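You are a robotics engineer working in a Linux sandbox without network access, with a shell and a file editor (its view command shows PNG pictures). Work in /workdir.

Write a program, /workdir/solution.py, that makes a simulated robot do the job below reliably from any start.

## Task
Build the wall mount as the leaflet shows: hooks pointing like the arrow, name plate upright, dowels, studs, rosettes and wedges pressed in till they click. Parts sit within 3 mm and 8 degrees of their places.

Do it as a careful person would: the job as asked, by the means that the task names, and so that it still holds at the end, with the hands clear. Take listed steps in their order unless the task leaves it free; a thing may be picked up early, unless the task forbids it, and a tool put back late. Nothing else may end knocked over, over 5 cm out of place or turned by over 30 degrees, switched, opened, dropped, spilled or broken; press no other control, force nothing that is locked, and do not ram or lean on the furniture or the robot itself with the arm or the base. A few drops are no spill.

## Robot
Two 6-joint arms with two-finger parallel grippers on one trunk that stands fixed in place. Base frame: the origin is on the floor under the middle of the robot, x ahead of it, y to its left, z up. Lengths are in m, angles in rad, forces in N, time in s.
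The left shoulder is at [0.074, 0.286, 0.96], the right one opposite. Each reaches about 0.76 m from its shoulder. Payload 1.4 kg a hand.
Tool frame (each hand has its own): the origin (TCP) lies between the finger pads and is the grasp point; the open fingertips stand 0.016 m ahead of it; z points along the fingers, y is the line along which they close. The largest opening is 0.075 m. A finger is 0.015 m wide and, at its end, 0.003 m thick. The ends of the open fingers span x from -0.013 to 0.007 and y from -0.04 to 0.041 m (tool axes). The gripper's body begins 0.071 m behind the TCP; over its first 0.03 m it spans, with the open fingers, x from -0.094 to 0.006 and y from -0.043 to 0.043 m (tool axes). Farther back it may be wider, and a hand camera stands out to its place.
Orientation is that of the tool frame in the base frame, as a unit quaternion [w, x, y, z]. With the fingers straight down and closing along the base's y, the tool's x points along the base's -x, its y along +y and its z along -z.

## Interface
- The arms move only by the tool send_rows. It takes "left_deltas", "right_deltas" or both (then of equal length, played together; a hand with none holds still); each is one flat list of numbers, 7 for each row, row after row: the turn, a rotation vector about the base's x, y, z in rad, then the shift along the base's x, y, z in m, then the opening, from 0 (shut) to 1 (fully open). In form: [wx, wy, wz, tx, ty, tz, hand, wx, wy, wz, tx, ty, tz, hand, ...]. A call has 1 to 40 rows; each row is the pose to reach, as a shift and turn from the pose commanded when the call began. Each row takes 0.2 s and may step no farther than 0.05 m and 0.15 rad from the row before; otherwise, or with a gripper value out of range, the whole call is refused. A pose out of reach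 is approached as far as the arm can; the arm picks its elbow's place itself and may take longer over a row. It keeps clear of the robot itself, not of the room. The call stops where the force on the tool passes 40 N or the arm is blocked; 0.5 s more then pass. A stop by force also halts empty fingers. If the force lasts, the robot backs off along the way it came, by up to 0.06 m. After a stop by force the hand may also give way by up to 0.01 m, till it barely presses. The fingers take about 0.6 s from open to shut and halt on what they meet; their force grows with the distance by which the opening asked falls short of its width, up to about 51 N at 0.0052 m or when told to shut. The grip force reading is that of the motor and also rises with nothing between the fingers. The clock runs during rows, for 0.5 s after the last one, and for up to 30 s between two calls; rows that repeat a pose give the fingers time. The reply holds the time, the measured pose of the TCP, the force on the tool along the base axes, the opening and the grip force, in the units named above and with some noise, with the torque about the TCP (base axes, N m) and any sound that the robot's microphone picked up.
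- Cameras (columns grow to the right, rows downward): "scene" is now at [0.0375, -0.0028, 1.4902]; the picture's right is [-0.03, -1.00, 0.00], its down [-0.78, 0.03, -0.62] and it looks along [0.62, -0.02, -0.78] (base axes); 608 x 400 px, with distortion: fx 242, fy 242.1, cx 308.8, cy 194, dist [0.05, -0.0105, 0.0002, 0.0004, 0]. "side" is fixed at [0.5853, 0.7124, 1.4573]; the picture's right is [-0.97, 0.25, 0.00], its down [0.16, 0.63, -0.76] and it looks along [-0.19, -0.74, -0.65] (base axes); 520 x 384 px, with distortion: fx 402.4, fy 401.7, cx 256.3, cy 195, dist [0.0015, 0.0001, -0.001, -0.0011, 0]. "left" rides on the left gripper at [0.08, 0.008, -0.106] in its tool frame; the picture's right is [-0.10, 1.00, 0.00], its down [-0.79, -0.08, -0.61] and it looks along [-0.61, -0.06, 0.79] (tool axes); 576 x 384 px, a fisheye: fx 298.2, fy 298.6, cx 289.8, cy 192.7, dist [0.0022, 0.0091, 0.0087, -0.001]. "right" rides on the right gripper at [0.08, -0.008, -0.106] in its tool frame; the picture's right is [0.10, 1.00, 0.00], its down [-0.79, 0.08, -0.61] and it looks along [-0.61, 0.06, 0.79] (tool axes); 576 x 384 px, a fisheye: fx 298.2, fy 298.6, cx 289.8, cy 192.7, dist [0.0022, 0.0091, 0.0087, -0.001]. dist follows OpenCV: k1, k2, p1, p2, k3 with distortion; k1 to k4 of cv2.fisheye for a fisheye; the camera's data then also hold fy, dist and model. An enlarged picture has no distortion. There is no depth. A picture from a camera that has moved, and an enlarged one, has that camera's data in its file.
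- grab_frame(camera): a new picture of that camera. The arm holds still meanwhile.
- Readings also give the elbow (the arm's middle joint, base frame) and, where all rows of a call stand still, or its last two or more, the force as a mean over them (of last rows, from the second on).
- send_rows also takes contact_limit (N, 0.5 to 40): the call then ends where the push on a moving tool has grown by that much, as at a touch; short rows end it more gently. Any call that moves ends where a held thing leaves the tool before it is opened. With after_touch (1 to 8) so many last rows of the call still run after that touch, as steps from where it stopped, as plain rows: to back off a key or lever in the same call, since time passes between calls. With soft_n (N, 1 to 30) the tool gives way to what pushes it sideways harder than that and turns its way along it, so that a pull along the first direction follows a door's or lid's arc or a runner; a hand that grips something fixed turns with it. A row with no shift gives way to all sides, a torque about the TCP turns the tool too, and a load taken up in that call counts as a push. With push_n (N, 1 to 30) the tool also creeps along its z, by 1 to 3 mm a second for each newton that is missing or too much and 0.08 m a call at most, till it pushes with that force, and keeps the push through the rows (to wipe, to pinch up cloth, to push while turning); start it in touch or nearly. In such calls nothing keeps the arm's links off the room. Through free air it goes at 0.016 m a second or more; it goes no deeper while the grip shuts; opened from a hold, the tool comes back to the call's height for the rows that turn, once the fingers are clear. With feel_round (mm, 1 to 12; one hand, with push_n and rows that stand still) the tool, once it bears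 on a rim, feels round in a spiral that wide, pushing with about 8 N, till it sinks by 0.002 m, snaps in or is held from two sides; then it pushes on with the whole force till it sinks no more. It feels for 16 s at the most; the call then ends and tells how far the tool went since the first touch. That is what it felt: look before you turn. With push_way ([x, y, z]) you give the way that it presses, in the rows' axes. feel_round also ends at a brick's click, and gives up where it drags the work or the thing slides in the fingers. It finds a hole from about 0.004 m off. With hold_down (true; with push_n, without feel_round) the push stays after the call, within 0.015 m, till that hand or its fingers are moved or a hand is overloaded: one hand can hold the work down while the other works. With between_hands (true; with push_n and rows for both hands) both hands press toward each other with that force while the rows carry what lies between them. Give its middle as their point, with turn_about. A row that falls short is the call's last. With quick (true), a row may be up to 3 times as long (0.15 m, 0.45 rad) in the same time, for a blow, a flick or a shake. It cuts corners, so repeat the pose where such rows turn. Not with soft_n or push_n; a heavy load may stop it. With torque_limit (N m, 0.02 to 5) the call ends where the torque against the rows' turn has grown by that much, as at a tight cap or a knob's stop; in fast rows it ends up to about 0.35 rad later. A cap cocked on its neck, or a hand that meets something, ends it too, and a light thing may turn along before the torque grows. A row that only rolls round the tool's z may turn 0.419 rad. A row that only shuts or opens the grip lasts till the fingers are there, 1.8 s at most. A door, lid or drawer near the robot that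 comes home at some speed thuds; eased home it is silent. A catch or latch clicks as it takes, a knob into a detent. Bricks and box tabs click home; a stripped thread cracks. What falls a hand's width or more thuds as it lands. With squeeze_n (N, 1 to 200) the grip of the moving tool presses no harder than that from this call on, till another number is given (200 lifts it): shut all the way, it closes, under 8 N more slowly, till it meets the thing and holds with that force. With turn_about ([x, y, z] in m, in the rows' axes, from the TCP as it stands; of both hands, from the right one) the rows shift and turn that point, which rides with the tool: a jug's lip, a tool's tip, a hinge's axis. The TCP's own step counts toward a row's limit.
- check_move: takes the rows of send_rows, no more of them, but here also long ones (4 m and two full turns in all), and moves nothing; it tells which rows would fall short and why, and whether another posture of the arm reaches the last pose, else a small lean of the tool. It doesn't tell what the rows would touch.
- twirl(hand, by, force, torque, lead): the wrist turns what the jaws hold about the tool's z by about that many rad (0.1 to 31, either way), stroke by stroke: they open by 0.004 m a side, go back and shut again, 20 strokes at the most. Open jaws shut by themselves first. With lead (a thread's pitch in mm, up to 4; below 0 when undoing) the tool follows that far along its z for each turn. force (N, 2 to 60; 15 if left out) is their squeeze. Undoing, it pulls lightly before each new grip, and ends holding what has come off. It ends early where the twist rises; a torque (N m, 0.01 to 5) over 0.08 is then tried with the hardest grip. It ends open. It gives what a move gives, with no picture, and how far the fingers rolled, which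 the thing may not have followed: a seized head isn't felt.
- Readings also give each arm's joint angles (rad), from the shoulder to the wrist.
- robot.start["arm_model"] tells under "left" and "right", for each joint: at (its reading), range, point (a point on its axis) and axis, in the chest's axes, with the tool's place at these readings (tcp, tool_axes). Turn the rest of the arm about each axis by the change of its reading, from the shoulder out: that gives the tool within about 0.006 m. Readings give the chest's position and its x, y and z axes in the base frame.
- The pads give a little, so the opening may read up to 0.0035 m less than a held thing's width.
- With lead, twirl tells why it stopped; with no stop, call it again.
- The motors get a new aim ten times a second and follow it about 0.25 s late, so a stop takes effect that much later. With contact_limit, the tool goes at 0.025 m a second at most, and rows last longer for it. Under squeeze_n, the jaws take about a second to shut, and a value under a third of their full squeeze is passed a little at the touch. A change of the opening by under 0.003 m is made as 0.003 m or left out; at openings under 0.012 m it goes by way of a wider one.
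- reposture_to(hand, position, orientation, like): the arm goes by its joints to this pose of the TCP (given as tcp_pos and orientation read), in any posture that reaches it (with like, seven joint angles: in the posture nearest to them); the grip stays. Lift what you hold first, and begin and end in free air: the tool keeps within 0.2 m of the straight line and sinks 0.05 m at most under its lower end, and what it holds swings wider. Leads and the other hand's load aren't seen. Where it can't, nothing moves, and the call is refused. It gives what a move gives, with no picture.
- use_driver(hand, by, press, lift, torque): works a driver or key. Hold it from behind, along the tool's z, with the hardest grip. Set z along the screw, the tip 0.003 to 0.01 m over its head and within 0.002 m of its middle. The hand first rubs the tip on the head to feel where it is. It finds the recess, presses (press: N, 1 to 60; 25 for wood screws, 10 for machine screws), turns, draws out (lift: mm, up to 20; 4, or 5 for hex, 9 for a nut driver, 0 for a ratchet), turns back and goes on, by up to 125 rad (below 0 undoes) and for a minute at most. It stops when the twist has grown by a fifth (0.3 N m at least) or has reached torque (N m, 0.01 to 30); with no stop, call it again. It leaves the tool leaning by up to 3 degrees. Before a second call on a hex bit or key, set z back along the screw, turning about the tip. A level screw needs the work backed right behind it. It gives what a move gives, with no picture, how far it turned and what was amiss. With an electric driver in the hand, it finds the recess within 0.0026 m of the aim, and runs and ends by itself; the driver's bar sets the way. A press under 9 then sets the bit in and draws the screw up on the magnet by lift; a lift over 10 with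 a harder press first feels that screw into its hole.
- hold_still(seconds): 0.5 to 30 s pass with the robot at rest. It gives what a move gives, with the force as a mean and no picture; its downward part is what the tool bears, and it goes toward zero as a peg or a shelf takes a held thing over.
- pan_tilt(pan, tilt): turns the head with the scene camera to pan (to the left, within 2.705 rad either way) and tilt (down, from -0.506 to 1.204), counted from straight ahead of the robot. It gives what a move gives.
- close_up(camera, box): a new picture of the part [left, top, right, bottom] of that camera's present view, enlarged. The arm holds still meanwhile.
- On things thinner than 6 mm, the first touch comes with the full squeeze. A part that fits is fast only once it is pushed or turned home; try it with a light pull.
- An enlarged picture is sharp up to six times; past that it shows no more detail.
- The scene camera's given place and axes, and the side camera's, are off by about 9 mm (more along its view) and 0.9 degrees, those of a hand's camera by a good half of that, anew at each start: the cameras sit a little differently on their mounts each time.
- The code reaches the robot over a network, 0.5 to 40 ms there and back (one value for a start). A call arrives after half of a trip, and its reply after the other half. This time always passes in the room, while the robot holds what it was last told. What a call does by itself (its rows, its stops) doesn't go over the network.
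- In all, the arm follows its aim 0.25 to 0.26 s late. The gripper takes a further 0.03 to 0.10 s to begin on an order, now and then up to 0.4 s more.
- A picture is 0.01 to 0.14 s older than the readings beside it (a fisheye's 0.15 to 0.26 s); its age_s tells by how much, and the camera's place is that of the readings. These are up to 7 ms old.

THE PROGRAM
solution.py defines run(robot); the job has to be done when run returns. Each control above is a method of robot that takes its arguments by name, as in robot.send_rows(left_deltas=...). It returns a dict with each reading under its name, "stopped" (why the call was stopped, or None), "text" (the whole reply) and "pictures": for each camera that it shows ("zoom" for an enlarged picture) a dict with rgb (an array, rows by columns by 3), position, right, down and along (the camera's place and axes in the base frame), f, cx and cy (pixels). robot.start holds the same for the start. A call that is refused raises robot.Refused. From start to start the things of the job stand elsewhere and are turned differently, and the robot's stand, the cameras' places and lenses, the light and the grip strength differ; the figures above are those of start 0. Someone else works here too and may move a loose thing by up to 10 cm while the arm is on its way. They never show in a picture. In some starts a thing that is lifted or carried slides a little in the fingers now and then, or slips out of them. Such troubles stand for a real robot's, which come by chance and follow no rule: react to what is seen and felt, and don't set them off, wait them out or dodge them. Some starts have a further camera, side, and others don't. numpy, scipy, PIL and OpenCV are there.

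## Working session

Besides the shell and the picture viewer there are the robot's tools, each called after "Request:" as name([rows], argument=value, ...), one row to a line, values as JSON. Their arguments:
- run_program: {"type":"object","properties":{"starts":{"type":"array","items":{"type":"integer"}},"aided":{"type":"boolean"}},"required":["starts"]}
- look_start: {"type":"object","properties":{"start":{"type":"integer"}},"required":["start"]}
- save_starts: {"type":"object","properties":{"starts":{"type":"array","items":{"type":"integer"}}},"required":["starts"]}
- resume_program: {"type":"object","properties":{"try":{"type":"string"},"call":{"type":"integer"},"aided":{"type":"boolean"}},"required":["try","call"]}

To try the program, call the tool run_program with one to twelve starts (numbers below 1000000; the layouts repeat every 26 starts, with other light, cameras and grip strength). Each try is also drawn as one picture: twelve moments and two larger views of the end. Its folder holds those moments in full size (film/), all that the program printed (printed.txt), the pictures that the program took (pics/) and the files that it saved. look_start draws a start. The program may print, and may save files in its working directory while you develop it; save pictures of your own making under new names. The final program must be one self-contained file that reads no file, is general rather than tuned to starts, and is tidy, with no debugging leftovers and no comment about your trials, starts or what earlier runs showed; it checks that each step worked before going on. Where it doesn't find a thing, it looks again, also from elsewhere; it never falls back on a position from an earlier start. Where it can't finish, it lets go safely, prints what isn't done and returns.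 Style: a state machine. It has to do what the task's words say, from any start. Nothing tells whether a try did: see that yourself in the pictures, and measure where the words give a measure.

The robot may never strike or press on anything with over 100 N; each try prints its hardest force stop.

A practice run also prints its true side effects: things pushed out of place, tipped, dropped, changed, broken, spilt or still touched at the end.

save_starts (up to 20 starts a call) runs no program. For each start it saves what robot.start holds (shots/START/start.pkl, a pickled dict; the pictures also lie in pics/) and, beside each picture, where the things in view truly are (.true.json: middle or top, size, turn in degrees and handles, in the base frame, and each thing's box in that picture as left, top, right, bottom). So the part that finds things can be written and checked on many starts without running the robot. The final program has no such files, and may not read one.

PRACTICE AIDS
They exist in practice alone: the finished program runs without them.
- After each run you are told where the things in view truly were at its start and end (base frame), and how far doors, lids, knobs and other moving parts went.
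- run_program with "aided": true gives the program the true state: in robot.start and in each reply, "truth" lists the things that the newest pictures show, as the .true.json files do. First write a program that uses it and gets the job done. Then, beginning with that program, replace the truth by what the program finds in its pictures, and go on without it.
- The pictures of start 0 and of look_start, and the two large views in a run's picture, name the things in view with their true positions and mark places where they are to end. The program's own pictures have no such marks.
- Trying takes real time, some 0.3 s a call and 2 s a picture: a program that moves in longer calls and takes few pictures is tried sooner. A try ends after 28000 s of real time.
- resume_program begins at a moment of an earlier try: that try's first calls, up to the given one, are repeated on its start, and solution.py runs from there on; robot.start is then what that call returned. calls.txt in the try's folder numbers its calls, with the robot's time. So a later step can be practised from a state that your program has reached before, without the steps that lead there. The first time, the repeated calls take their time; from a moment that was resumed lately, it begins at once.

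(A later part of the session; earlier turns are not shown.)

```bash
cd /workdir && cat src/55_finding.py src/62_holding.py src/65_bench.py
```

```text
# ---------------------------------------------------------------- finding the parts

# Tones are log(red / green), log(blue / green) and log(green) under white light: their means and spreads.
TONES = {name: np.array(tone, np.float32) for name, tone in {
    "mat": ((-0.79, 0.72, -1.57), (0.12, 0.12, 0.45)), "table": ((-0.3, 0.37, -0.9), (0.08, 0.07, 0.45)),
    "board": ((0.03, -0.08, -0.05), (0.07, 0.12, 0.2)), "wood": ((0.0, -0.1, -1.2), (0.16, 0.22, 0.8)),
    "pale": ((-0.12, 0.04, -0.9), (0.17, 0.13, 0.9)), "walnut": ((0.2, 0.05, -2.5), (0.17, 0.15, 0.6)),
    "slate": ((-0.1, 0.3, -2.4), (0.16, 0.16, 0.55)), "brass": ((0.25, -0.95, -1.7), (0.22, 0.4, 1.0)),
    "red": ((1.3, -0.15, -3.0), (0.35, 0.25, 0.7))}.items()}
GROUNDS = ("table", "mat", "board", "wood")
COLOURS = ("pale", "walnut", "slate", "brass", "red")
WAYS = 8
LETTERS = "MY PROPS"
Guess = namedtuple("Guess", "score pose")


def best_first(guesses):
    return sorted(guesses, key=lambda guess: -guess.score)


def tone_match(tones, mean, spread):
    """The log-likelihood of each tone."""
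    return -0.5 * (((tones - mean) / spread) ** 2).sum(-1) - np.log(spread).sum()


class Evidence:
    """What a view straight down tells at each spot: how likely each colour of part is, and which edges run there."""
    GRAIN = 1.2 * MM

    def __init__(self, view, covers):
        self.view = view
        self.zoom = view.eye[2] / view.focal[0] / self.GRAIN
        small = cv2.resize(view.light, None, fx=self.zoom, fy=self.zoom, interpolation=cv2.INTER_AREA)
        light = np.log(small + 0.004)
        tones = np.stack([light[..., 0] - light[..., 1], light[..., 2] - light[..., 1], light[..., 1]], -1)
        self.shown = cv2.erode((small.max(2) > 0).astype(np.uint8), np.ones((5, 5), np.uint8)) > 0
        for shape, T in covers:
            self.shown &= ~self.covered(shape, T)
        self.ground = self.grounds()
        plain = int(((self.ground == 1) & self.shown).sum() > 2000)
        tones -= np.median(tones[(self.ground == plain) & self.shown], axis=0) - TONES[GROUNDS[plain]][0]
        usual = np.max([self.ground_match(tones, k) for k in range(len(GROUNDS))], axis=0)
        matches = {colour: tone_match(tones, *TONES[colour]) for colour in COLOURS}
        self.likely = {}
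        for colour in COLOURS:
            rival = np.max([usual] + [matches[c] for c in COLOURS if c != colour], axis=0)
            self.likely[colour] = sum(share * np.tanh((matches[colour] - np.maximum(other, -4)) / 3)
                                      for share, other in ((0.65, usual), (0.35, rival)))
        self.likely["slate"] = np.maximum(self.likely["slate"], self.likely["brass"])
        self.steps = self.edge_strengths(np.log(small + 0.03))
        self.free = np.zeros(self.shown.shape, np.uint8)
        self.paint(self.free, box_corners(TABLE_TOP[:2], (-TABLE_TOP[2], TABLE_TOP[2]), [TABLE]), 1)
        self.paint(self.free, np.c_[ARROW, np.full(3, BOARD)], 0)
        self.free &= self.shown

    def pixels(self, points):
        return (self.view.project(points) + 0.5) * self.zoom - 0.5

    def paint(self, canvas, corners, value):
        hull = cv2.convexHull((np.clip(self.pixels(corners), -4000, 4000) * 8).round().astype(np.int32))
        cv2.fillConvexPoly(canvas, hull, value, shift=3)

    def grounds(self):
        """Which of GROUNDS each spot shows where no part stands."""
        ground = np.zeros(self.shown.shape, np.uint8)
        self.paint(ground, TRAY.solids[0].corners, 1)
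        for solid in TRAY.solids[1:]:
            self.paint(ground, solid.corners, 3)
        for solid in TRAY.solids[1:]:
            self.paint(ground, solid.corners[solid.corners[:, 2] > MM], 2)
        for mouth in TRAY.mouths:
            self.paint(ground, mouth, 3)
        return ground

    def ground_match(self, tones, index):
        """How well each tone suits one of GROUNDS, whose tint is taken from the spots around."""
        mean, spread = TONES[GROUNDS[index]]
        region = (self.ground == index) & self.shown
        few = tones[::4, ::4]
        local = np.broadcast_to(mean, few.shape)
        for width in (2.5, 1.5):
            weight = (region[::4, ::4] * np.exp(-0.5 * (((few - local) / spread / width) ** 2).sum(-1)))[..., None]
            sums = cv2.GaussianBlur(np.dstack([few * weight, weight]).astype(np.float32), (0, 0), 12)
            local = (sums[..., :3] + 0.003 * mean) / (sums[..., 3:] + 0.003)
        local = cv2.resize(local, region.shape[::-1])
        shade = np.clip(tones[..., 2] - local[..., 2], -0.6, 0)
        local[..., 2] += shade
        near = cv2.dilate(region.astype(np.uint8), np.ones((3, 3), np.uint8)) > 0
        return np.where(near, tone_match(tones, local, spread * np.float32((1, 1, 0.6))) + 2 * shade, -20)

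    @staticmethod
    def edge_strengths(light):
        right, down = (cv2.Sobel(light, cv2.CV_32F, *way, scale=1 / 8) for way in ((1, 0), (0, 1)))
        xx, xy, yy = (right * right).sum(2), (right * down).sum(2), (down * down).sum(2)
        steps = []
        for angle in np.arange(WAYS) * np.pi / WAYS:
            c, s = np.float32(np.cos(angle)), np.float32(np.sin(angle))
            across = c * c * xx + 2 * c * s * xy + s * s * yy
            beside = np.zeros((3, 3), np.uint8)
            beside[1 + round(s), 1 + round(c)] = beside[1 - round(s), 1 - round(c)] = 1
            ridge = (across >= cv2.dilate(across, beside)) * across / (across + 3 * (xx + yy - across) + 0.07 ** 2)
            near = cv2.dilate(ridge, None)
            steps.append(np.max([ridge, 0.85 * near, 0.4 * cv2.dilate(near, None)], axis=0))
        return np.array(steps)

    def covered(self, shape, T):
        """The spots that a thing covers."""
        covered = np.zeros(self.shown.shape, np.uint8)
        for solid in shape.solids:
            self.paint(covered, apply(T, solid.corners), 1)
        return cv2.dilate(covered, None) > 0

    def spots(self, kind, count):
        """Points of the mat's plane over which the kind's colour shows most."""
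        width = kind.shape.size / 5 / self.GRAIN
        amount, edges = (cv2.GaussianBlur(layer * self.free, (0, 0), width)
                         for layer in (np.maximum(self.likely[kind.colour], 0), self.steps.max(0)))
        amount *= np.minimum(edges / 0.3, 1)
        found = []
        for _ in range(count):
            _, most, _, (column, row) = cv2.minMaxLoc(amount)
            if most < 0.08:
                break
            cv2.circle(amount, (column, row), int(width * 2.5), 0, -1)
            offset = ((np.array([column, row]) + 0.5) / self.zoom - 0.5 - self.view.middle) * self.zoom * self.GRAIN
            found.append(np.r_[self.view.eye[:2] - offset[::-1], 0])
        return found

    def stencil(self, kind, T, others=()):
        """Points on the edges of a part, within it and around it, with the layer that tests each and its weight."""
        line = outline(self.view, kind.shape, T, others)
        every = slice(None, None, len(line.points) // 70 + 1)
        points, out, contour = line.points[every], line.out[every], line.contour[every]
        across = self.pixels(points + out * 1e-4) - self.pixels(points)
        ways = np.round(np.arctan2(across[:, 1], across[:, 0]) / np.pi * WAYS).astype(int) % WAYS
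        groups = [(points, ways, 1.0), ((points - out * 2.4 * MM)[contour], WAYS, 0.45),
                  (0.4 * points[contour][::2] + 0.6 * apply(T, kind.shape.middle), WAYS, 0.25),
                  ((points + out * 2.8 * MM)[contour], WAYS + 1, 0.5)]
        return (np.vstack([p for p, _, _ in groups]), np.concatenate([np.broadcast_to(k, len(p)) for p, k, _ in groups]),
                np.concatenate([np.full(len(p), weight / (len(p) + 3)) for p, _, weight in groups]))

    def layers(self, kind):
        likely = self.likely[kind.colour] * self.free
        return np.concatenate([(self.steps - 0.3) * self.free, [likely, -np.maximum(likely, 0)]])

    def scores(self, layers, stencil, shifts):
        """How well a stencil fits, for each pair of these shifts along x and along y."""
        points, layer, weight = stencil
        _, rows, columns = layers.shape
        moves = -np.outer(self.view.eye[2] / (self.view.eye[2] - points[:, 2]), shifts) / self.GRAIN
        column, row = (np.clip(start[:, None] + moves + 0.5, 0, size - 1).astype(np.int32)
                       for start, size in zip(self.pixels(points).T, (columns, rows)))
        index = ((layer[:, None] * rows + row) * columns)[:, :, None] + column[:, None, :]
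        return np.tensordot(weight.astype(np.float32), layers.take(index), 1)

    def best_shift(self, kind, layers, T, shifts):
        """The score and the pose of the best shift of this pose."""
        scores = self.scores(layers, self.stencil(kind, T), shifts)
        i, j = np.unravel_index(scores.argmax(), scores.shape)
        return Guess(scores[i, j], shifted(T, (shifts[i], shifts[j], 0)))

    def guesses(self, kind, layers, spot, level):
        """Near a spot, for each way in which the kind can rest: the best pose, and the best that faces elsewhere."""
        size, eye = kind.shape.size, self.view.eye
        step = max(self.GRAIN, size / 40)
        spread = np.array([cv2.dilate(layer, None, iterations=int(step / self.GRAIN / 2)) for layer in layers])
        found = []
        for rest in kind.rests:
            height = level + apply(rest.pose, kind.shape.middle)[2]
            x, y, _ = spot + (eye - spot) * height / eye[2]
            yaws = np.linspace(0, rest.period, int(rest.period * size / step / 7) + 1, endpoint=False)
            rough = best_first(self.best_shift(kind, spread, flat_pose(x, y, level, yaw) @ rest.pose,
                                               np.arange(-16, 17) * step) for yaw in yaws)
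            elsewhere = [guess for guess in rough if apart(guess.pose, rough[0].pose)[1] > 2] if rest.period > 4 else []
            turns = np.linspace(-0.6, 0.6, 5) * rest.period / len(yaws) if rest.period else [0]
            for _, T in rough[:1] + elsewhere[:1]:
                poses = [nudged(T, np.r_[0, 0, 0, 0, 0, turn], apply(T, kind.shape.middle)) for turn in turns]
                found += best_first(self.best_shift(kind, layers, U, np.linspace(-2, 2, 13) * step) for U in poses)[:1]
        return best_first(found)


def read_label(view, T):
    """The name plate's pose, turned as its label shows; and how clearly the letters tell their way up."""
    letters = np.zeros((60, 400), np.uint8)
    cv2.putText(letters, LETTERS, (0, 50), cv2.FONT_HERSHEY_TRIPLEX, 2, 255, 4)
    x, y, wide, high = cv2.boundingRect(letters)
    letters = np.pad(cv2.resize(letters[y:y + high, x:x + wide], (148, 20), interpolation=cv2.INTER_AREA), 6)
    letters = cv2.GaussianBlur(letters.astype(np.float32), (0, 0), 2)
    if T[2, 2] < 0:
        T = T @ pose(EZ * 9 * MM, rotation(EY * np.pi))
    spots = box_corners(np.arange(24, -25, -1) * MM / 4, np.arange(85, -86, -1) * MM / 4, [9 * MM])
    label = sample(view.blurred(0.5), view.project(apply(T, spots))).reshape(49, 171, 3)
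    rim = sample(view.blurred(0.5), view.project(apply(T, box_corners((-0.009, 0.009), (-0.034, 0.034), [9 * MM]))))
    if np.median(label[..., 0]) < 2 * np.median(rim[:, 0]):
        return T @ pose(EZ * 9 * MM, rotation(EY * np.pi)), 0.0
    upright, turned = (cv2.matchTemplate(-label[::way, ::way, 1], letters, cv2.TM_CCOEFF_NORMED).max()
                       for way in (1, -1))
    return T @ flat_pose(0, 0, 0, 0 if upright > turned else np.pi), abs(upright - turned)


def likely_moves(shift, rise, tilt, turn):
    return np.diag([shift, shift, rise, tilt, tilt, turn])


def footings(kind, T, eye, relief):
    """The poses that look like T from the eye and in which the part stands on something."""
    ray = apply(T, kind.shape.middle) - eye
    lowest = apply(T, kind.shape.corners)[:, 2].min()
    poses = shifted(T, np.outer(np.arange(TABLE - MM, 40 * MM, 0.5 * MM) - lowest, ray / ray[2]))
    miss = np.abs(relief.clearance(apply(poses, kind.shape.skin)))
    dips = (miss < 2 * MM) & (miss <= np.r_[miss[1:], 1]) & (miss < np.r_[1, miss[:-1]])
    return poses[dips][:3]


def overhang(kind, T, relief):
    """How far the part's middle lies beyond the points on which it stands."""
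    points = apply(T, kind.shape.skin)
    heights = points[:, 2] - relief.at(points)
    touching = cv2.convexHull(points[heights < heights.min() + 2 * MM, :2].astype(np.float32))
    return max(0.0, -cv2.pointPolygonTest(touching, tuple(apply(T, kind.shape.middle)[:2]), True))


class Finder:
    """Finds and checks parts in a view straight down."""

    def __init__(self, view, known, covers):
        self.view, self.evidence = view, Evidence(view, covers)
        self.covers = [(TRAY, np.eye(4)), *covers]
        self.parts = []
        for part in known:
            self.accept(part)

    def accept(self, part):
        self.parts.append(part)
        self.evidence.free[self.evidence.covered(part.kind.shape, part.pose)] = 0

    def hiding(self, kind, T):
        """The things that may hide a part at this pose."""
        middle = apply(T, kind.shape.middle)
        return self.covers + shapes_of(part for part in self.parts if np.linalg.norm(part.middle - middle) < 0.2)

    def share_shown(self, kind, T):
        points = outline(self.view, kind.shape, T, self.hiding(kind, T)).points
        shown = sample(self.evidence.shown.astype(np.uint8), self.evidence.pixels(points)).sum()
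        return shown / len(kind.shape.seen_from(apply(inverse(T), self.view.eye)))

    def confirm(self, part):
        """How well the view bears a part out where it was last seen; None if that spot is hidden."""
        if self.share_shown(part.kind, part.pose) < 0.45:
            return None
        return self.rate(part.kind, part.pose, self.evidence.layers(part.kind)).merit

    def rate(self, kind, T, layers, relief=None):
        """The part fitted to the picture from this pose on, with its merit; with a relief, it is stood on that."""
        others = self.hiding(kind, T)
        moves, doubt = likely_moves(0.5 * MM, 1e-5, 1 * DEG, 2 * DEG), 0.0
        if relief is not None:
            uneven = overhang(kind, T, relief) > 2 * MM or np.ptp(relief.at(apply(T, kind.shape.skin))) > 5 * MM
            moves = likely_moves(3 * MM, 1e-5, (8 if uneven and abs(T[2, 2]) < 0.99 else 0.3) * DEG, 8 * DEG)
        T, support = fit_pose([self.view], kind.shape, T, moves, others, (3 * MM, 1.5 * MM))
        if relief is not None:
            T = min([*footings(kind, T, self.view.eye, relief)] or [T], key=lambda U: apart(U, T)[0])
            doubt = abs(relief.clearance(apply(T, kind.shape.skin))) * 30 + overhang(kind, T, relief) * 20
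            doubt = min(doubt, 0.3) + (0.1 if T[2, 2] > 0.99 else 0.2)
        score = self.evidence.scores(layers, self.evidence.stencil(kind, T, others), np.zeros(1))[0, 0]
        shown = min(1.0, 1.6 * self.share_shown(kind, T))
        return Part(kind, T, (score + support.mean()) * shown - 0.3 - doubt)

    def best_near(self, kind, spot, layers, relief):
        level = np.median(BARE_TRAY.at(spot + box_corners(*[np.linspace(-0.02, 0.02, 5)] * 2, [0])))
        guesses = self.evidence.guesses(kind, layers, spot, level)
        rated = [self.rate(kind, U, layers, relief) for score, T in guesses if score > max(0.1, guesses[0].score - 0.3)
                 for U in [*footings(kind, T, self.view.eye, relief)] or [T]]
        rated += [self.rate(kind, T, layers) for T in kind.seats if np.linalg.norm(T[:3, 3] - spot) < 0.05]
        best = max(rated, key=lambda part: part.merit, default=Part(kind, np.eye(4), -1))
        if kind is PLATE and abs(best.pose[2, 2]) > 0.7:
            best.pose, clear = read_label(self.view, best.pose)
            log("label", clear)  # dev
        return best

    def find(self, kind, count, least=0.45):
        """Takes up to so many further parts of a kind into self.parts."""
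        relief = BARE_TRAY.plus(shapes_of(self.parts)).grown(-1)
        tried = []
        for _ in range(count):
            layers = self.evidence.layers(kind)
            for spot in self.evidence.spots(kind, count + 6):
                if any(part.merit > 0.85 for _, part in tried):
                    break
                if all(np.linalg.norm(spot - other) > kind.shape.size / 5 for other, _ in tried):
                    tried.append((spot, self.best_near(kind, spot, layers, relief)))
            best = max((part for _, part in tried), key=lambda part: part.merit, default=None)
            log("   ", kind.name, [round(float(p.merit), 2) for _, p in tried])  # dev
            if best is None or best.merit < least:
                return
            self.accept(best)
            tried = [(spot, part) for spot, part in tried if np.linalg.norm(part.middle - best.middle) > kind.shape.size]
# ---------------------------------------------------------------- parts in the fingers

# The reaches of a fit to a close-up, from round to round.
FINE = (2 * MM, 1 * MM, 0.5 * MM, 0.35 * MM)


def resting_moves(part):
    """How far a loose part is likely to be from where it was seen."""
    level = any(abs(part.pose[2, :3] @ rest.pose[2, :3]) > 0.995 for rest in part.kind.rests[:2])
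    spins = is_round(part.kind) and abs(part.pose[2, 2]) > 0.97
    return likely_moves(2 * MM, (0.3 if level else 1.5) * MM, (1 if level else 4) * DEG, 1e-4 if spins else 5 * DEG)


def pinched(held, grip):
    """Where a part that lies between open fingers at held comes to lie when they shut on it in about that grip."""
    pad = pose(EZ * 0.01)
    return nudged(inverse(grip), difference(held @ grip @ pad, pad) * (1, 0, 1, 0, 1, 0), pad[:3, 3])


def fit_in_fingers(view, shape, T, tool, others):
    """Fits a held part, which may have slid and turned between the pads. Returns its pose and the edges' support."""
    x, y, z = tool[:3, :3].T
    across, none = unit(np.cross(y, apply(T, shape.middle) - view.eye)), np.zeros(3)

    def fit(start, side, depth, turn, reaches):
        moves = [(*across * side, *none), (*np.cross(y, across) * depth, *none), (*y * 0.7 * MM, *none),
                 (*none, *y * turn), (*none, *x * 2 * DEG), (*none, *z * 1 * DEG)]
        U, weights = fit_pose([view], shape, start, np.array(moves), others, reaches)
        return U, weights.sum() / (len(weights) + 3)

    U, support = fit(T, 1.5 * MM, 0.8 * MM, 2 * DEG, FINE)
    far, turn = apart(U, T)
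    if support > 0.62 and far < 1.2 * MM and turn < 3 * DEG:
        return U, support
    pad = apply(tool, EZ * 0.01)
    starts = [nudged(T, np.r_[across * side * MM, y * angle * DEG], pad)
              for side in (0, -3.5, 3.5, -7, 7) for angle in (0, -8, 8, -16, 16)]
    rough = best_first(Guess(*fit(V, 3 * MM, 3 * MM, 6 * DEG, (3 * MM, 1.5 * MM))[::-1]) for V in starts)
    V, better = max((fit(V, 3 * MM, 4 * MM, 6 * DEG, FINE[1:] + FINE[2:]) for _, V in rough[:4]), key=lambda f: f[1])
    log("  slid?", short(difference(U, T)), support, short(difference(V, T)), better)  # dev
    return (V, better) if better > support + 0.05 else (U, support)


def fits_mouth(kind, miss, slack):
    """Whether a part that is off by this shift and turn will go into its place."""
    x, y, _, roll, pitch, yaw = np.abs(miss) / slack
    along, across, length = {HOOK: (1.5, 0.4, 12), BATTEN: (0.9, 1.0, 79), PLATE: (0.7, 0.7, 31),
                             WEDGE: (0.7, 1.0, 0)}.get(kind, (0.7, 0.7, 0))
    return x < along * MM and y + length * MM * yaw < across * MM and max(roll, pitch) < 1.5 * DEG
# ---------------------------------------------------------------- the things on the table

class Bench:
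    """What is known about the table and the parts on it."""
    FINDING_ORDER = (BATTEN, HOOK, PLATE, WEDGE, ROSETTE, STUD, DOWEL)

    def __init__(self, base, leaflet):
        self.leaflet = [(LEAFLET, leaflet)]
        self.ground = BARE_TRAY.plus(self.leaflet)
        self.ground.fill(apply(base, box_corners((-0.2, 0.172), (-0.44, 0.44), [0])), 0.125)
        self.ground.fill(box_corners((-1, 1), (-1, -0.66), [0]), 1)
        self.parts, self.failures, self.doubts = [], [], []

    def things(self, without=None):
        return shapes_of(part for part in self.parts if part is not without)

    def relief(self, without=None):
        return self.ground.plus(self.things(without))

    def surroundings(self, part):
        return Surroundings(self.relief(part), self.failures)

    def loose(self, kind=None):
        return [part for part in self.parts if part.place is None and kind in (None, part.kind)]

    def missing(self, kind):
        return kind.count - sum(part.kind is kind for part in self.parts)

    def open_places(self):
        """The empty places of the first step that has any."""
        taken = [part.place for part in self.parts]
        return next(filter(None, ([place for place in stage if place not in taken] for stage in STAGES)), [])

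    def place_taken_by(self, part):
        """The empty place in which a loose part stands already, or None."""
        return next((place for place in self.open_places() if place.kind is part.kind and place.takes(part.pose)), None)

    def take_stock(self, view, covers=()):
        """Checks the loose parts against a view straight down, and looks for those that are missing."""
        finder = Finder(view, [part for part in self.parts if part.place], [*self.leaflet, *covers])
        for part in sorted(self.loose(), key=lambda part: np.linalg.norm(part.middle - view.eye)):
            merit = finder.confirm(part)
            if merit is None or merit > 0.3:
                finder.accept(part)
            if merit is None or merit < 0.5: log("confirm", part.kind.name, part.middle / MM, merit)  # dev
        self.parts = finder.parts
        known = len(self.parts)
        for kind in self.FINDING_ORDER:
            if self.missing(kind):
                finder.find(kind, self.missing(kind))
        for part in self.parts[known:]:
            part.seen_closely = bool(covers)
        for part in self.parts[known:]: log("found", part.kind.name, part.merit, (part.middle / MM).round(1), part.pose[:3, 2].round(2), yaw_of(part.pose) / DEG)  # dev
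        if len(self.parts) != known or known < 19: snap("stock", view, self.things(), 1)  # dev

    def guide_of(self, place):
        """The part through which a part goes into this place, or None."""
        guides = [part for part in self.parts if part.place and part.kind is place.guide]
        return min(guides, key=lambda part: apart(part.pose, place.pose)[0], default=None)

    def play_at(self, place):
        """The shift and turn by which a place goes along with its guide."""
        guide = self.guide_of(place)
        if guide is None:
            return np.zeros(6)
        step = difference(guide.pose @ inverse(guide.place.pose) @ place.pose, place.pose)
        return step * (1, 1, 0, 0, 0, 1) * (0.4 if place.kind is STUD else 1)

    def next_transfer(self, places, arms):
        """The best next move of a part toward these places; None if there is none."""
        best = None
        for most, enough in ((1, 2.1), (4, 3.6)):
            for part in self.loose(places[0].kind):
                transfer = plan_transfer(part, places, arms, self.surroundings(part), most)
                if transfer and (best is None or transfer.cost < best.cost):
                    best = transfer
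                if best and best.cost < enough:
                    return best
            if best and best.cost < 3.6:
                break
        return best
```

```bash
cd /workdir && cat lg; cat crop.py; cat lib.py | tail -60 | cut -c1-220; ls exp; ./lg 014_start37 '/^==/{s=$2" "$3} /^SAY|GIVE|CRASH|BLOCKED|release at/{print NR,s,$0}'
```

```text
#!/bin/bash
# lg RUN [awk range]: the log without the call lines
d=$(ls -d /workdir/runs/${1}* | tail -1); grep -v -E "^  #[0-9]+ (grab_frame|close_up)|^     lag|^look|^    [a-z]+ \[" $d/log.txt | { if [ -z "$A" ]; then grep -v -E "^  #[0-9]+ t.*gap [0-9./-]+$"; else cat; fi; } | awk "${2:-1}" | cut -c1-${W:-200}
# crop.py RUN tag [from to] : montage of dbg overlays, cropped around the overlay points
import sys,glob,cv2,numpy as np
run,tag=sys.argv[1:3];a,b=(int(v) for v in sys.argv[3:5]) if len(sys.argv)>3 else (0,99999)
step=int(sys.argv[5]) if len(sys.argv)>5 else 1;S=int(sys.argv[6]) if len(sys.argv)>6 else 300
fs=[f for f in sorted(glob.glob(f'/workdir/runs/{run}/dbg/*{tag}*.jpg')) if a<=int(f.split('/')[-1][:4])<=b][::step][:24];ims=[]
for f in fs:
    im=cv2.imread(f);i=im.astype(int);m=(i[...,1]-np.maximum(i[...,0],i[...,2]))>70;y,x=np.nonzero(m)
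    if len(x)>3:
        c=np.array([x.min()+x.max(),y.min()+y.max()])/2;h=max(np.ptp(x),np.ptp(y))*.7+10
    else: c=np.array(im.shape[1::-1])/2;h=c.max()
    k=S/2/h;im=cv2.warpAffine(im,np.array([[k,0,S/2-k*c[0]],[0,k,S/2-k*c[1]]]),(S,S),flags=cv2.INTER_AREA if k<1 else cv2.INTER_CUBIC)
    cv2.putText(im,f.split('/')[-1][:-4],(3,12),0,.45,(0,0,255),1);ims.append(im)
n=min(len(ims),1200//S);ims+=[ims[0]*0]*(-len(ims)%n)
cv2.imwrite('/workdir/v/a.png',np.vstack([np.hstack(ims[k:k+n]) for k in range(0,len(ims),n)]))
import glob as _g
for _f in sorted(_g.glob('/workdir/src/*.py')): exec(compile(open(_f).read(),_f,'exec'))
import pickle,json,glob,time,sys
np.set_printoptions(precision=4,suppress=True,linewidth=200)
def loadpic(f):
    p=json.load(open(f[:-4]+'.json')); p={k:(np.array(v) if isinstance(v,list) else v) for k,v in p.items()}
    p['rgb']=cv2.imread(f)[:,:,::-1].copy(); return p
def overlay(view,items,scale=2,others=(),gamma=0.8):
    im=cv2.resize((255*(view.rgb/255.)**gamma).astype('u1'),None,fx=scale,fy=scale,interpolation=cv2.INTER_CUBIC)
    for k,(s,T) in enumerate(items):
        o=outline(view,s,T,[x for j,x in enumerate(items) if j!=k]+list(others))
        for u in view.project(o.points):
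            cv2.circle(im,(int((u[0]+.5)*scale*16-8),int((u[1]+.5)*scale*16-8)),12,(255,0,0) if k==0 else (0,255,0),-1,cv2.LINE_AA,4)
    return im
def show(ims,out='v/a.png',cols=2):
    h=max(i.shape[0] for i in ims);w=max(i.shape[1] for i in ims);M=np.zeros((h*((len(ims)+cols-1)//cols),w*cols,3),'u1')
    for k,i in enumerate(ims): M[(k//cols)*h:(k//cols)*h+i.shape[0],(k%cols)*w:(k%cols)*w+i.shape[1]]=i if i.ndim==3 else i[...,None]
    cv2.imwrite('/workdir/'+out,M[:,:,::-1])
def kept(run):
    L=pickle.load(open(f'/workdir/runs/{run}/keep.pkl','rb'))
    for k in L:
        v=View.__new__(View);v.__dict__.update(k['state']);v.blurs={};k['view']=v
    return L
def asview(d):
    v=View.__new__(View);v.__dict__.update(d);v.blurs={};v.faint=.15;return v
def mosaics():
    return {s:{**d,'m':asview(d['m']),'wide':asview(d['wide'])} for s,d in pickle.load(open('/workdir/v/mos.pkl','rb')).items()}
def shape_named(n):
    return gripper_shape(n) if isinstance(n,int) else TRAY if n=='tray' else LEAFLET if n=='leaflet' else next(k for k in KINDS if k.name==n).shape
def fits(run,tag=None,kind=None):
    L=[]
    with open(f'/workdir/runs/{run}/fits.pkl','rb') as f:
        while True:
            try: d=pickle.load(f)
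            except EOFError: break
            if tag in (None,d['tag']) and kind in (None,d['items'][0][0]): L.append(SimpleNamespace(run=run,name=d['items'][0][0],T=d['items'][0][1],**d))
    return L
def opened(d):
    f=[picfiles(d.run)[d.shot]]
    d.view=View(loadpic(f[0]));d.view.pose=d.pose;d.shape=shape_named(d.name);d.hid=[(shape_named(n),T) for n,T in d.others];d.tool=d.others[0][1];d.file=f[0]
    return d
@functools.lru_cache(None)
def picfiles(run):
    calls=[int(l.split()[0][1:]) for l in open(f'/workdir/runs/{run}/log.txt') if l.startswith('  #') and l.split()[1] in ('grab_frame','close_up')]
    fs=sorted((f for f in glob.glob(f'/workdir/runs/{run}/pics/*.png') if '/000_' not in f),key=lambda f:int(f.split('/')[-1].split('_')[0]))
    assert len(fs)==len(calls),(len(fs),len(calls))
    return dict(zip(calls,fs))
all.sh
armfit.py
armfit2.py
ba.py
ba2.py
base.py
col.py
common.py
det.py
e1.py
e11.py
e2.py
e3.py
e4.py
ev.py
fing.py
fing2.py
fing3.py
meas.py
mk.sh
mos.py
plan.py
planall.sh
prismfit.py
rect.py
s1.py
s2.py
s3.py
s4.py
s5.py
shapefit.py
smoke.py
301 APPROACH rosette SAY The rosette is not where it was taken to be.
353 APPROACH rosette SAY The rosette is not where it was taken to be.
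449 ALIGN hook release at [ 44.4 -75.   19. ] +39/-0 True
580 ALIGN wedge release at [-53.5  75.   19. ] +49/1 True
585 ALIGN wedge release at [28.5 75.  28. ] +41/2 True
593 ALIGN wedge SAY align: the wedge does not show in the fingers as it should
595 RECOVER wedge release at [-145. -378.    0.] +41/2 False
667 ALIGN wedge SAY align: the wedge does not show in the fingers as it should
669 RECOVER wedge release at [-145. -378.    0.] +41/-0 False
687 PLAN None GIVE UP wedge
727 FINISH None SAY Not done: 2 x wedge
```

View /workdir/v/a.png

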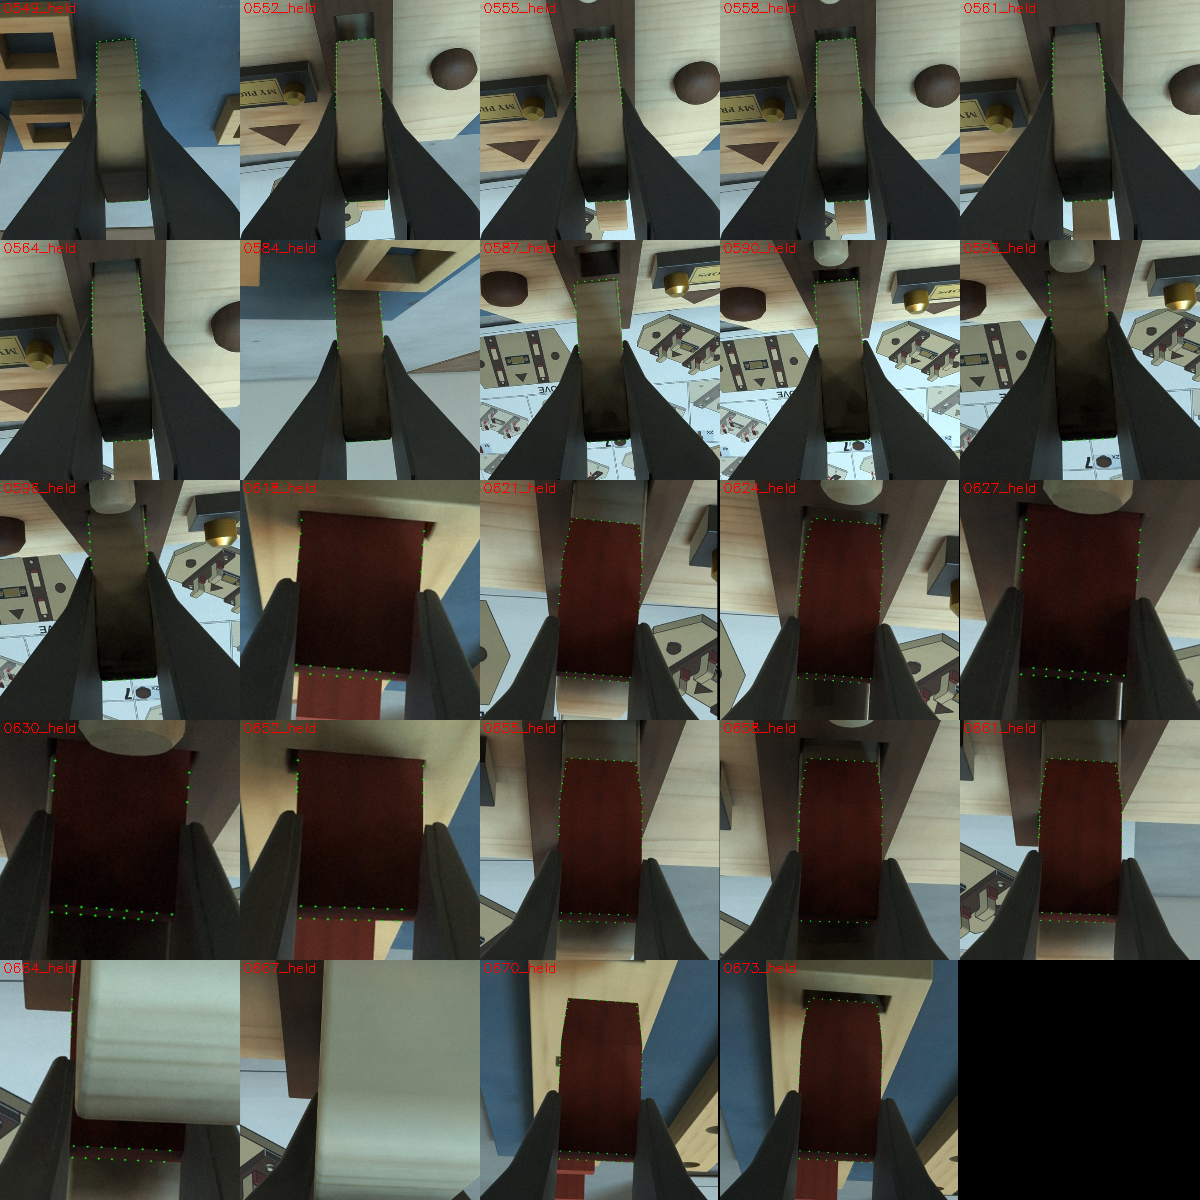

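```bash
cd /workdir && grep -n "" runs/014_start37/log.txt | grep -v -E "#[0-9]+ (grab_frame|close_up)|     lag" | awk '/#645 /{f=1} f{print} /#672 /{exit}' | cut -c1-190
```

```text
(no output)
```

```bash
cd /workdir && ./lg 014_start45 '/route wedge/{f=1} f' | grep -v -E "^tray at|^== (SURVEY|PLAN|GRASP|APPROACH|RELEASE|CARRY)|^miss|^refit" | cut -c1-170 | head -120
```

```text
route wedge 1.885 [(np.int64(1), [-54.0, 75.0, 19.0], 1.0)]
plan right 1.885 width 18.0 ('+45/-0', 7.0, array([-145.1, -378.2,    0. ])) ('+45/-0', 4.5, array([-53.5,  75. ,  19. ])) grip [-12.107   0.     40.071]
held [0.2 0.3 -0.3 | -0.4 0.2 0.1] 0.746 at [-144.5 -378.     0.6] axis [-0.5 -0.4]
== ALIGN wedge 1532 s, cpu 125, 446 MB
held [0.2 -0.0 -0.2 | -0.0 0.1 -0.0] 0.756 at [-60.5  75.8  48.2] axis [0.1 0.6]
guide batten [0.2 0.4 -0.1 | -0.6 -0.1 -0.0] 147 0.838
held [-0.0 0.0 0.0 | -0.0 0.2 0.0] 0.74 at [-55.2  74.9  37.3] axis [0.3 0.1]
guide batten [0.1 0.4 -0.1 | -0.6 -0.1 -0.0] 141 0.847
== ENTER wedge 1539 s, cpu 126, 446 MB
held [0.0 -0.0 -0.0 | -0.0 0.1 -0.0] 0.744 at [-54.6  74.8  22.3] axis [ 0.3 -0. ]
== PUSH wedge 1547 s, cpu 126, 446 MB
  #729 t938 right 15 {'contact_limit': 31} at [-65.9  74.4  60.2] F [-1.5, 0.8, 2.9] gap 16.9/53 heard: snap
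held [0.2 0.0 -0.3 | -0.0 0.6 -0.0] 0.76 at [-53.8  74.9  19.3] axis [0.3 0.2]
== CHECK wedge 1565 s, cpu 126, 446 MB
placed wedge [-0.1 0.0 0.3 | 0.0 -0.4 0.5] clicked
route wedge 1.878 [(np.int64(1), [-54.0, -75.0, 19.0], 1.0)]
plan right 1.878 width 18.0 ('+45/-0', 7.0, array([ -75. , -378.2,    0. ])) ('+45/-0', 4.5, array([-53.5, -75. ,  19. ])) grip [-12.107   0.     40.071]
held [-0.2 0.3 -0.3 | -0.6 0.6 0.2] 0.838 at [ -75.6 -377.2    0.7] axis [-0.2 -1. ]
== ALIGN wedge 1603 s, cpu 130, 446 MB
held [-0.1 -0.1 0.2 | 0.0 -0.3 -0.2] 0.763 at [-59.  -74.7  47.2] axis [-0.2  0.7]
guide batten [1.0 -0.8 -0.4 | -0.8 -0.2 -0.2] 141 0.764
held [0.0 -0.0 0.0 | 0.1 0.1 -0.0] 0.711 at [-54.6 -75.1  36.8] axis [0.  0.3]
guide batten [0.9 -0.8 -0.4 | -0.8 -0.2 -0.2] 136 0.817
== ENTER wedge 1610 s, cpu 131, 446 MB
held [0.1 0.0 -0.1 | -0.1 0.2 -0.0] 0.763 at [-53.9 -75.5  22.6] axis [0.2 0.2]
== PUSH wedge 1617 s, cpu 131, 446 MB
  #763 t980 right 15 {'contact_limit': 31} at [-63.9 -76.2  59.5] F [-4.3, -0.5, 4.3] gap 16.9/53 heard: snap
held [0.2 0.0 -0.3 | -0.2 0.7 -0.0] 0.703 at [-53.3 -75.5  19.2] axis [0.8 0.1]
== CHECK wedge 1636 s, cpu 131, 446 MB
placed wedge [0.1 -0.4 0.3 | 0.0 -0.2 0.3] clicked
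route wedge 3.23 [(np.int64(1), [28.0, -75.0, 25.0], 1.0)]
route wedge 3.23 [(np.int64(1), [28.0, -75.0, 25.0], 1.0)]
plan right 3.23 width 18.0 ('+35/-0', 7.0, array([  -5. , -378.2,    0. ])) ('+35/-0', 4.5, array([ 28.5, -75. ,  25. ])) grip [-12.218   0.     41.805]
held [0.2 -0.2 -0.3 | 0.4 0.4 -0.3] 0.788 at [  -5.1 -378.7    0.7] axis [-0.9  0.3]
== ALIGN wedge 1672 s, cpu 136, 446 MB
held [0.1 -0.0 0.0 | 0.0 0.1 -0.0] 0.758 at [ 20.9 -75.2  47.1] axis [-0.2  0.4]
guide batten [1.0 -1.1 -0.4 | -0.8 -0.2 0.1] 69 0.893
  slid? [0.0 0.0 0.0 | 0.0 0.0 0.0] 0.0 [11.5 0.1 7.0 | 0.3 -17.2 0.0] 0.064
held [-13.5 0.1 1.0 | -0.3 -17.2 0.1] 0.064 at [ 39.2 -75.6  43. ] axis [-17.    0.1]
SAY align: the wedge does not show in the fingers as it should
== RECOVER wedge 1679 s, cpu 137, 446 MB
release at [-145. -378.    0.] +36/0 False
== ALIGN wedge 1685 s, cpu 137, 446 MB
held [0.5 -0.0 -0.5 | 0.1 0.5 0.1] 0.7 at [-145.  -377.6   25.6] axis [ 0.3 -0.9]
held [-0.2 -0.0 0.1 | 0.0 -0.6 -0.0] 0.69 at [-144.1 -378.2   14. ] axis [-0.7 -0.1]
== ENTER wedge 1691 s, cpu 138, 446 MB
held [-0.1 0.0 0.1 | -0.1 -0.1 0.0] 0.808 at [-143.7 -377.8    0.6] axis [-0.9 -0. ]
== PUSH wedge 1698 s, cpu 138, 446 MB
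held [0.0 0.0 0.0 | -0.1 0.2 0.0] 0.797 at [-144.5 -377.7    0.6] axis [-0.4 -0.1]
== CHECK wedge 1706 s, cpu 138, 446 MB
route wedge 3.499 [(np.int64(1), [28.0, -75.0, 25.0], 1.0)]
route wedge 3.495 [(np.int64(1), [28.0, -75.0, 25.0], 1.0)]
plan right 3.495 width 18.0 ('+35/-0', 7.0, array([  65.1, -378.2,    0. ])) ('+35/-0', 4.5, array([ 28.5, -75. ,  25. ])) grip [-12.218  -0.     41.805]
held [0.5 0.1 -0.2 | -0.1 0.3 -0.1] 0.751 at [  65.8 -377.9    0.4] axis [-1.6 -0.1]
== ALIGN wedge 1739 s, cpu 142, 446 MB
held [0.1 -0.0 0.0 | 0.1 0.2 -0.0] 0.75 at [ 22.3 -74.9  48.7] axis [-0.1  0.3]
guide batten [1.2 -1.1 -0.4 | -0.8 -0.2 0.1] 65 0.904
  slid? [0.0 0.0 0.0 | 0.0 0.0 0.0] 0.0 [11.4 -0.2 8.6 | -0.5 -16.6 -0.1] 0.067
held [-14.3 -0.1 -0.5 | 0.4 -16.6 -0.2] 0.067 at [ 39.  -76.1  44.4] axis [-16.4   0.6]
SAY align: the wedge does not show in the fingers as it should
== RECOVER wedge 1745 s, cpu 143, 446 MB
confirm wedge [ 27.594 -75.846  53.729] 0.021
route wedge 3.703 [(np.int64(1), [28.0, 75.0, 28.0], 1.0)]
route wedge 3.703 [(np.int64(1), [28.0, 75.0, 28.0], 1.0)]
plan right 3.703 width 18.0 ('+41/-0', 7.0, array([-143.9, -377.8,    0.7])) ('+40/-0', 4.5, array([28.5, 75. , 28. ])) grip [-12.95   -0.     40.969]
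held [0.3 -0.1 -0.1 | 0.2 0.6 -0.1] 0.869 at [-143.4 -377.9    0.5] axis [-0.9  0.1]
  #856 t1094 right 30  at [-156.8 -377.8  139.5] F [-0.2, -0.5, -1.3] gap 0.0/41 stopped in row 8 (right hand): the held thing left the tool; the commanded pose is now th
SAY carry: the right hand did not get through: stopped in row 8 (right hand): the held thing left the tool; the commanded pose is now the measured one
== RECOVER wedge 1774 s, cpu 147, 446 MB
confirm wedge [-143.648 -377.897   18.487] -0.137
GIVE UP wedge
== INSPECT None 1782 s, cpu 150, 446 MB
   final dowel [0.0 0.0 0.0 | 0.0 0.0 0.0]
   final dowel [-0.1 0.1 -0.6 | 0.2 0.5 -0.0]
   final batten [-0.1 0.6 0.6 | 0.2 0.1 0.1]
   final plate [0.9 0.2 -0.6 | -0.5 0.6 0.3]
   final stud [-0.2 0.2 0.6 | 0.2 0.5 -0.0]
   final rosette [0.2 0.1 0.4 | 0.1 -0.6 0.0]
   final hook [0.6 0.7 0.6 | -0.0 0.2 0.4]
   final hook [0.5 0.6 -0.3 | -0.1 1.4 0.3]
   final wedge [1.1 -0.0 2.1 | -0.3 -2.6 0.5]
   final dowel [0.0 0.0 0.0 | 0.0 0.0 0.0]
   final dowel [0.2 -0.2 -0.6 | 0.1 0.4 0.0]
   final batten [0.4 -0.8 1.2 | -0.5 0.5 0.1]
   final plate [1.0 0.4 -0.7 | 0.4 0.5 0.8]
   final stud [-0.2 -0.3 0.8 | -0.3 0.6 0.0]
   final rosette [0.4 0.0 0.6 | 0.4 -0.1 0.0]
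   final hook [1.3 0.1 0.5 | -0.0 -0.5 0.0]
   final hook [0.9 -0.5 -0.4 | -0.0 1.8 0.2]
   final wedge [1.0 -0.3 1.6 | -0.0 -1.5 -0.2]
== FINISH None 1807 s, cpu 152, 446 MB
SAY Not done: 2 x wedge
```

```bash
cd /workdir && cat exp/shapefit.py exp/prismfit.py | cut -c1-240; python3 crop.py '014_start*' refit 0 0 1 200 2>/dev/null; for r in 45 41 37 7; do ./lg 014_start$r '/^refit (hook|rosette|stud)/{printf "%s %s | ", $2, $11} END{print ""}' | cut -c1-600; done
```

```text
from lib import *
def mapped(shape0,shape1,pts,knots0,knots1): pass
def turned_fit(ds,profile,free,depth_sd=.4):
    """profile: list of lists of (r,z); free: list of (piece,index,coord) groups"""
    def build(p):
        P=[np.array(q,float) for q in profile]
        for v,g in zip(p,free):
            for a,i,c in g: P[a][i,c]+=v
        return P
    p=np.zeros(len(free));Ts=[d.T0 for d in ds]
    for it,reach in enumerate((1.5,1,.6,.4,.3,.3)):
        P=build(p);shape=turned_shape(*P);shape.spacing=.5*MM
        sh=Shape(.5*MM)
        for q in P: sh.add_turned(q*MM)
        rows=[];rhs=[];n=len(ds)*6+len(free)
        for k,d in enumerate(ds):
            line=outline(d.view,sh,Ts[k],d.hid);m=EdgeMatch(d.view,line,reach*MM*d.view.scale_at(Ts[k][:3,3]))
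            aim,w=m.nearest(np.zeros(len(m.pixels)),.6)
            loc=apply(inverse(Ts[k]),line.points);r=np.hypot(loc[:,0],loc[:,1]);rz=np.c_[r,loc[:,2]]/MM
            # which profile segment each point is on
            segs=[(a,i) for a,q in enumerate(P) for i in range(len(q)-1)]
            D=[];S=[]
            for a,i in segs:
                u,v=P[a][i],P[a][i+1];s=np.clip((rz-u)@(v-u)/((v-u)@(v-u)),0,1);S.append(s);D.append(np.linalg.norm(u+s[:,None]*(v-u)-rz,axis=1))
            j=np.argmin(D,0);s=np.array(S)[j,np.arange(len(j))]
            J=np.zeros((len(j),n))
            for c in range(6):
                e=np.zeros(6);e[c]=1e-5;J[:,k*6+c]=m.offsets(d.view.project(apply(nudged(Ts[k],e,apply(Ts[k],sh.middle)),loc)))/1e-5
            for f,g in enumerate(free):
                e=np.zeros(len(free));e[f]=.01;Q=build(p+e)
                dz=np.array([(1-s[t])*(Q[segs[j[t]][0]][segs[j[t]][1]]-P[segs[j[t]][0]][segs[j[t]][1]])+s[t]*(Q[segs[j[t]][0]][segs[j[t]][1]+1]-P[segs[j[t]][0]][segs[j[t]][1]+1]) for t in range(len(j))])*MM
                l2=loc+np.c_[loc[:,:2]/r[:,None]*dz[:,:1],dz[:,1]]
                J[:,len(ds)*6+f]=m.offsets(d.view.project(apply(Ts[k],l2)))/.01
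            sw=np.sqrt(w)/1.5;rows.append(J*sw[:,None]);rhs.append(aim*sw)
            ray=unit(apply(Ts[k],sh.middle)-d.view.eye);R=np.zeros((7,n));R[0,k*6:k*6+3]=ray/(d.sd*MM);R[1:,k*6:k*6+6]=np.diag([100]*3+[5]*3)
            rows.append(R);rhs.append(np.r_[-(apply(Ts[k],sh.middle)-apply(d.T0,sh.middle))@ray/(d.sd*MM),np.zeros(6)])
            d.w=w.mean();d.rms=np.sqrt((w*aim**2).sum()/w.sum())
        R=np.zeros((len(free),n));R[:,len(ds)*6:]=np.eye(len(free))*.5;rows.append(R);rhs.append(-p*.5)
        A=np.vstack(rows);x=np.linalg.lstsq(A,np.concatenate(rhs),rcond=None)[0]
        Ts=[nudged(T,x[k*6:k*6+6],apply(T,sh.middle)) for k,T in enumerate(Ts)];p=p+x[len(ds)*6:]
    print([q.round(2).tolist() for q in build(p)],np.sqrt(np.diag(np.linalg.inv(A.T@A)))[len(ds)*6:].round(2))
    for d,T in zip(ds,Ts):
        d.T1=T;ray=unit(apply(T,sh.middle)-d.view.eye);print(d.run,d.call,d.sd,'depth %.2f'%((apply(T,sh.middle)-apply(d.T0,sh.middle))@ray*1000),short(difference(T,d.T0)),'%.2f %.2f'%(d.w,d.rms))
    return sh
def after_grasps(runs,kind):
    ds=[]
    for run in runs:
        F=fits(run,kind=kind)
        for a,b in zip(F,F[1:]):
            if a.tag=='refit' and b.tag=='held' and b.call-a.call<12 and abs(a.T[2,3])<.003 and 'zoom' in picfiles(run)[b.shot]:
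                opened(b);loc=inverse(b.tool)@a.T;loc[1,3]-=apply(loc,b.shape.middle)[1];b.T0=b.tool@loc;b.sd=.4;ds.append(b)
    return ds
RUNS=['012_start15','012_start19','012_start11']
if __name__=='__main__':
    ds=after_grasps(RUNS,'stud')
    for run in RUNS:
        for d in fits(run,'held','stud'):
            if 'zoom' in picfiles(run)[d.shot] and d.T[2,3]>.035 and abs(d.T[2,2])>.99: opened(d);d.T0=d.T;d.sd=10;ds.append(d)
    turned_fit(ds,[[(2,0),(3,1.2),(3,19)],[(7,19),(7,27),(4,30)]],[[(0,0,0)],[(0,1,1)],[(0,1,0),(0,2,0)],[(0,2,1),(1,0,1)],[(1,0,0),(1,1,0)],[(1,1,1)],[(1,2,0)],[(1,2,1)]])
    ds=after_grasps(RUNS,'dowel')
    turned_fit(ds,[[(4.7,0),(6,1.5),(6,32.5),(4.7,34)]],[[(0,0,0),(0,3,0)],[(0,1,1)],[(0,1,0),(0,2,0)],[(0,2,1)],[(0,3,1)]])
from lib import *
def prism_fit(ds,make,p0,names=None,reaches=(1.5,1,.6,.5,.4,.4)):
    p0=np.array(p0,float);p=p0.copy();Ts=[d.T0 for d in ds]
    for reach in reaches:
        sh=make(p);dE=[]
        for f in range(len(p)):
            e=np.zeros(len(p));e[f]=1e-3;E=make(p+e).edges
            if E.shape!=sh.edges.shape: e=-e;E=make(p+e).edges
            dE.append((E[:,:3]-sh.edges[:,:3])/e[f])
        tree=cKDTree(sh.edges[:,:3]);rows=[];rhs=[];n=len(ds)*6+len(p)
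        for k,d in enumerate(ds):
            d.view.faint=.07
            line=outline(d.view,sh,Ts[k],d.hid);s=d.view.scale_at(apply(Ts[k],sh.middle));m=EdgeMatch(d.view,line,max(2,reach*MM*s))
            aim,w=m.nearest(np.zeros(len(m.pixels)),.6);loc=apply(inverse(Ts[k]),line.points);j=tree.query(loc)[1];J=np.zeros((len(j),n))
            for c in range(6):
                e=np.zeros(6);e[c]=1e-5;J[:,k*6+c]=m.offsets(d.view.project(apply(nudged(Ts[k],e,apply(Ts[k],sh.middle)),loc)))/1e-5
            for f in range(len(p)): J[:,len(ds)*6+f]=m.offsets(d.view.project(apply(Ts[k],loc+dE[f][j]*.01)))/.01
            sw=np.sqrt(w)/max(.5,.15*MM*s);rows.append(J*sw[:,None]);rhs.append(aim*sw)
            ray=unit(apply(Ts[k],sh.middle)-d.view.eye);R=np.zeros((7,n));R[0,k*6:k*6+3]=ray/(d.sd*MM);R[1:,k*6:k*6+6]=np.diag([100]*3+[5]*3)
            rows.append(R);rhs.append(np.r_[-(apply(Ts[k],sh.middle)-apply(d.T0,sh.middle))@ray/(d.sd*MM),np.zeros(6)])
            d.w=w.mean();d.rms=np.sqrt((w*aim**2).sum()/w.sum())/s/MM
        R=np.zeros((len(p),n));R[:,len(ds)*6:]=np.eye(len(p))*.7;rows.append(R);rhs.append((p0-p)*.7)
        A=np.vstack(rows);x=np.linalg.lstsq(A,np.concatenate(rhs),rcond=None)[0]
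        Ts=[nudged(T,x[k*6:k*6+6],apply(T,sh.middle)) for k,T in enumerate(Ts)];p=p+x[len(ds)*6:]
    print(p.round(2),np.sqrt(np.diag(np.linalg.inv(A.T@A)))[len(ds)*6:].round(2),sep='\n')
    for d,T in zip(ds,Ts):
        d.T1=T;ray=unit(apply(T,sh.middle)-d.view.eye);print(d.run,d.call,d.sd,'depth %.2f'%((apply(T,sh.middle)-apply(d.T0,sh.middle))@ray*1000),short(difference(T,d.T0)),'%.2f %.2f'%(d.w,d.rms))
    return sh
def plate(p):
    shape = Shape(2 * MM);p=p*MM
    shape.add_prism(rectangle(0, 0, p[0], p[1]), 0, p[2]);shape.add_rim(rectangle(0, 0, p[3], p[4]), p[2]+p[7], bright=-1)
    for y in (-1,1): shape.add_hole(0, y*p[5], p[2], p[6])
    return shape
def batten(p):
    shape = Shape(3 * MM);p=p*MM
    shape.add_prism(rectangle(0, 0, p[0], p[1]), 0, p[2])
    for side in (-1, 1):
        shape.add_hole(side * p[3], 0, p[2], p[4]);shape.add_slot(rectangle(side * p[5], 0, p[6], p[7]), p[2])
    return shape
if __name__=='__main__':
  for name,make,p0 in (('plate',plate,[32,86,9,24.8,45,31,7.4,0]),('batten',batten,[186,40,14,79,13.4,41,32.8,20.3])):
    ds=[]
    for run in ['012_start15','012_start19','012_start11']:
        F=fits(run,kind=name)
        for d in [d for d in F if d.tag=='held' and (name=='batten' or 'zoom' in picfiles(run)[d.shot])][:3]+[d for d in F if d.tag=='refit'][:4]:
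            opened(d);d.T0=d.T;d.sd=3 if d.tag=='held' else .4;ds.append(d)
    prism_fit(ds,make,p0)
stud 0.83 | stud 0.857 | stud 0.854 | stud 0.91 | stud 0.896 | stud 0.832 | stud 0.901 | stud 0.903 | stud 0.869 | rosette 0.558 | rosette 0.569 | rosette 0.512 | rosette 0.602 | rosette 0.566 | roset
stud 0.845 | stud 0.863 | stud 0.867 | stud 0.18 | stud 0.754 | stud 0.857 | stud 0.793 | rosette 0.615 | rosette 0.627 | rosette 0.622 | rosette 0.532 | rosette 0.562 | rosette 0.488 | hook 0.706 | h
stud 0.911 | stud 0.881 | stud 0.927 | stud 0.852 | stud 0.832 | stud 0.876 | rosette 0.39 | rosette 0.587 | rosette 0.601 | rosette 0.592 | rosette 0.325 | rosette 0.493 | rosette 0.543 | rosette 0.4
stud 0.841 | stud 0.857 | stud 0.876 | stud 0.84 | stud 0.842 | stud 0.871 | rosette 0.574 | rosette 0.594 | rosette 0.508 | rosette 0.467 | rosette 0.451 | rosette 0.487 | rosette 0.406 | rosette 0.5
```

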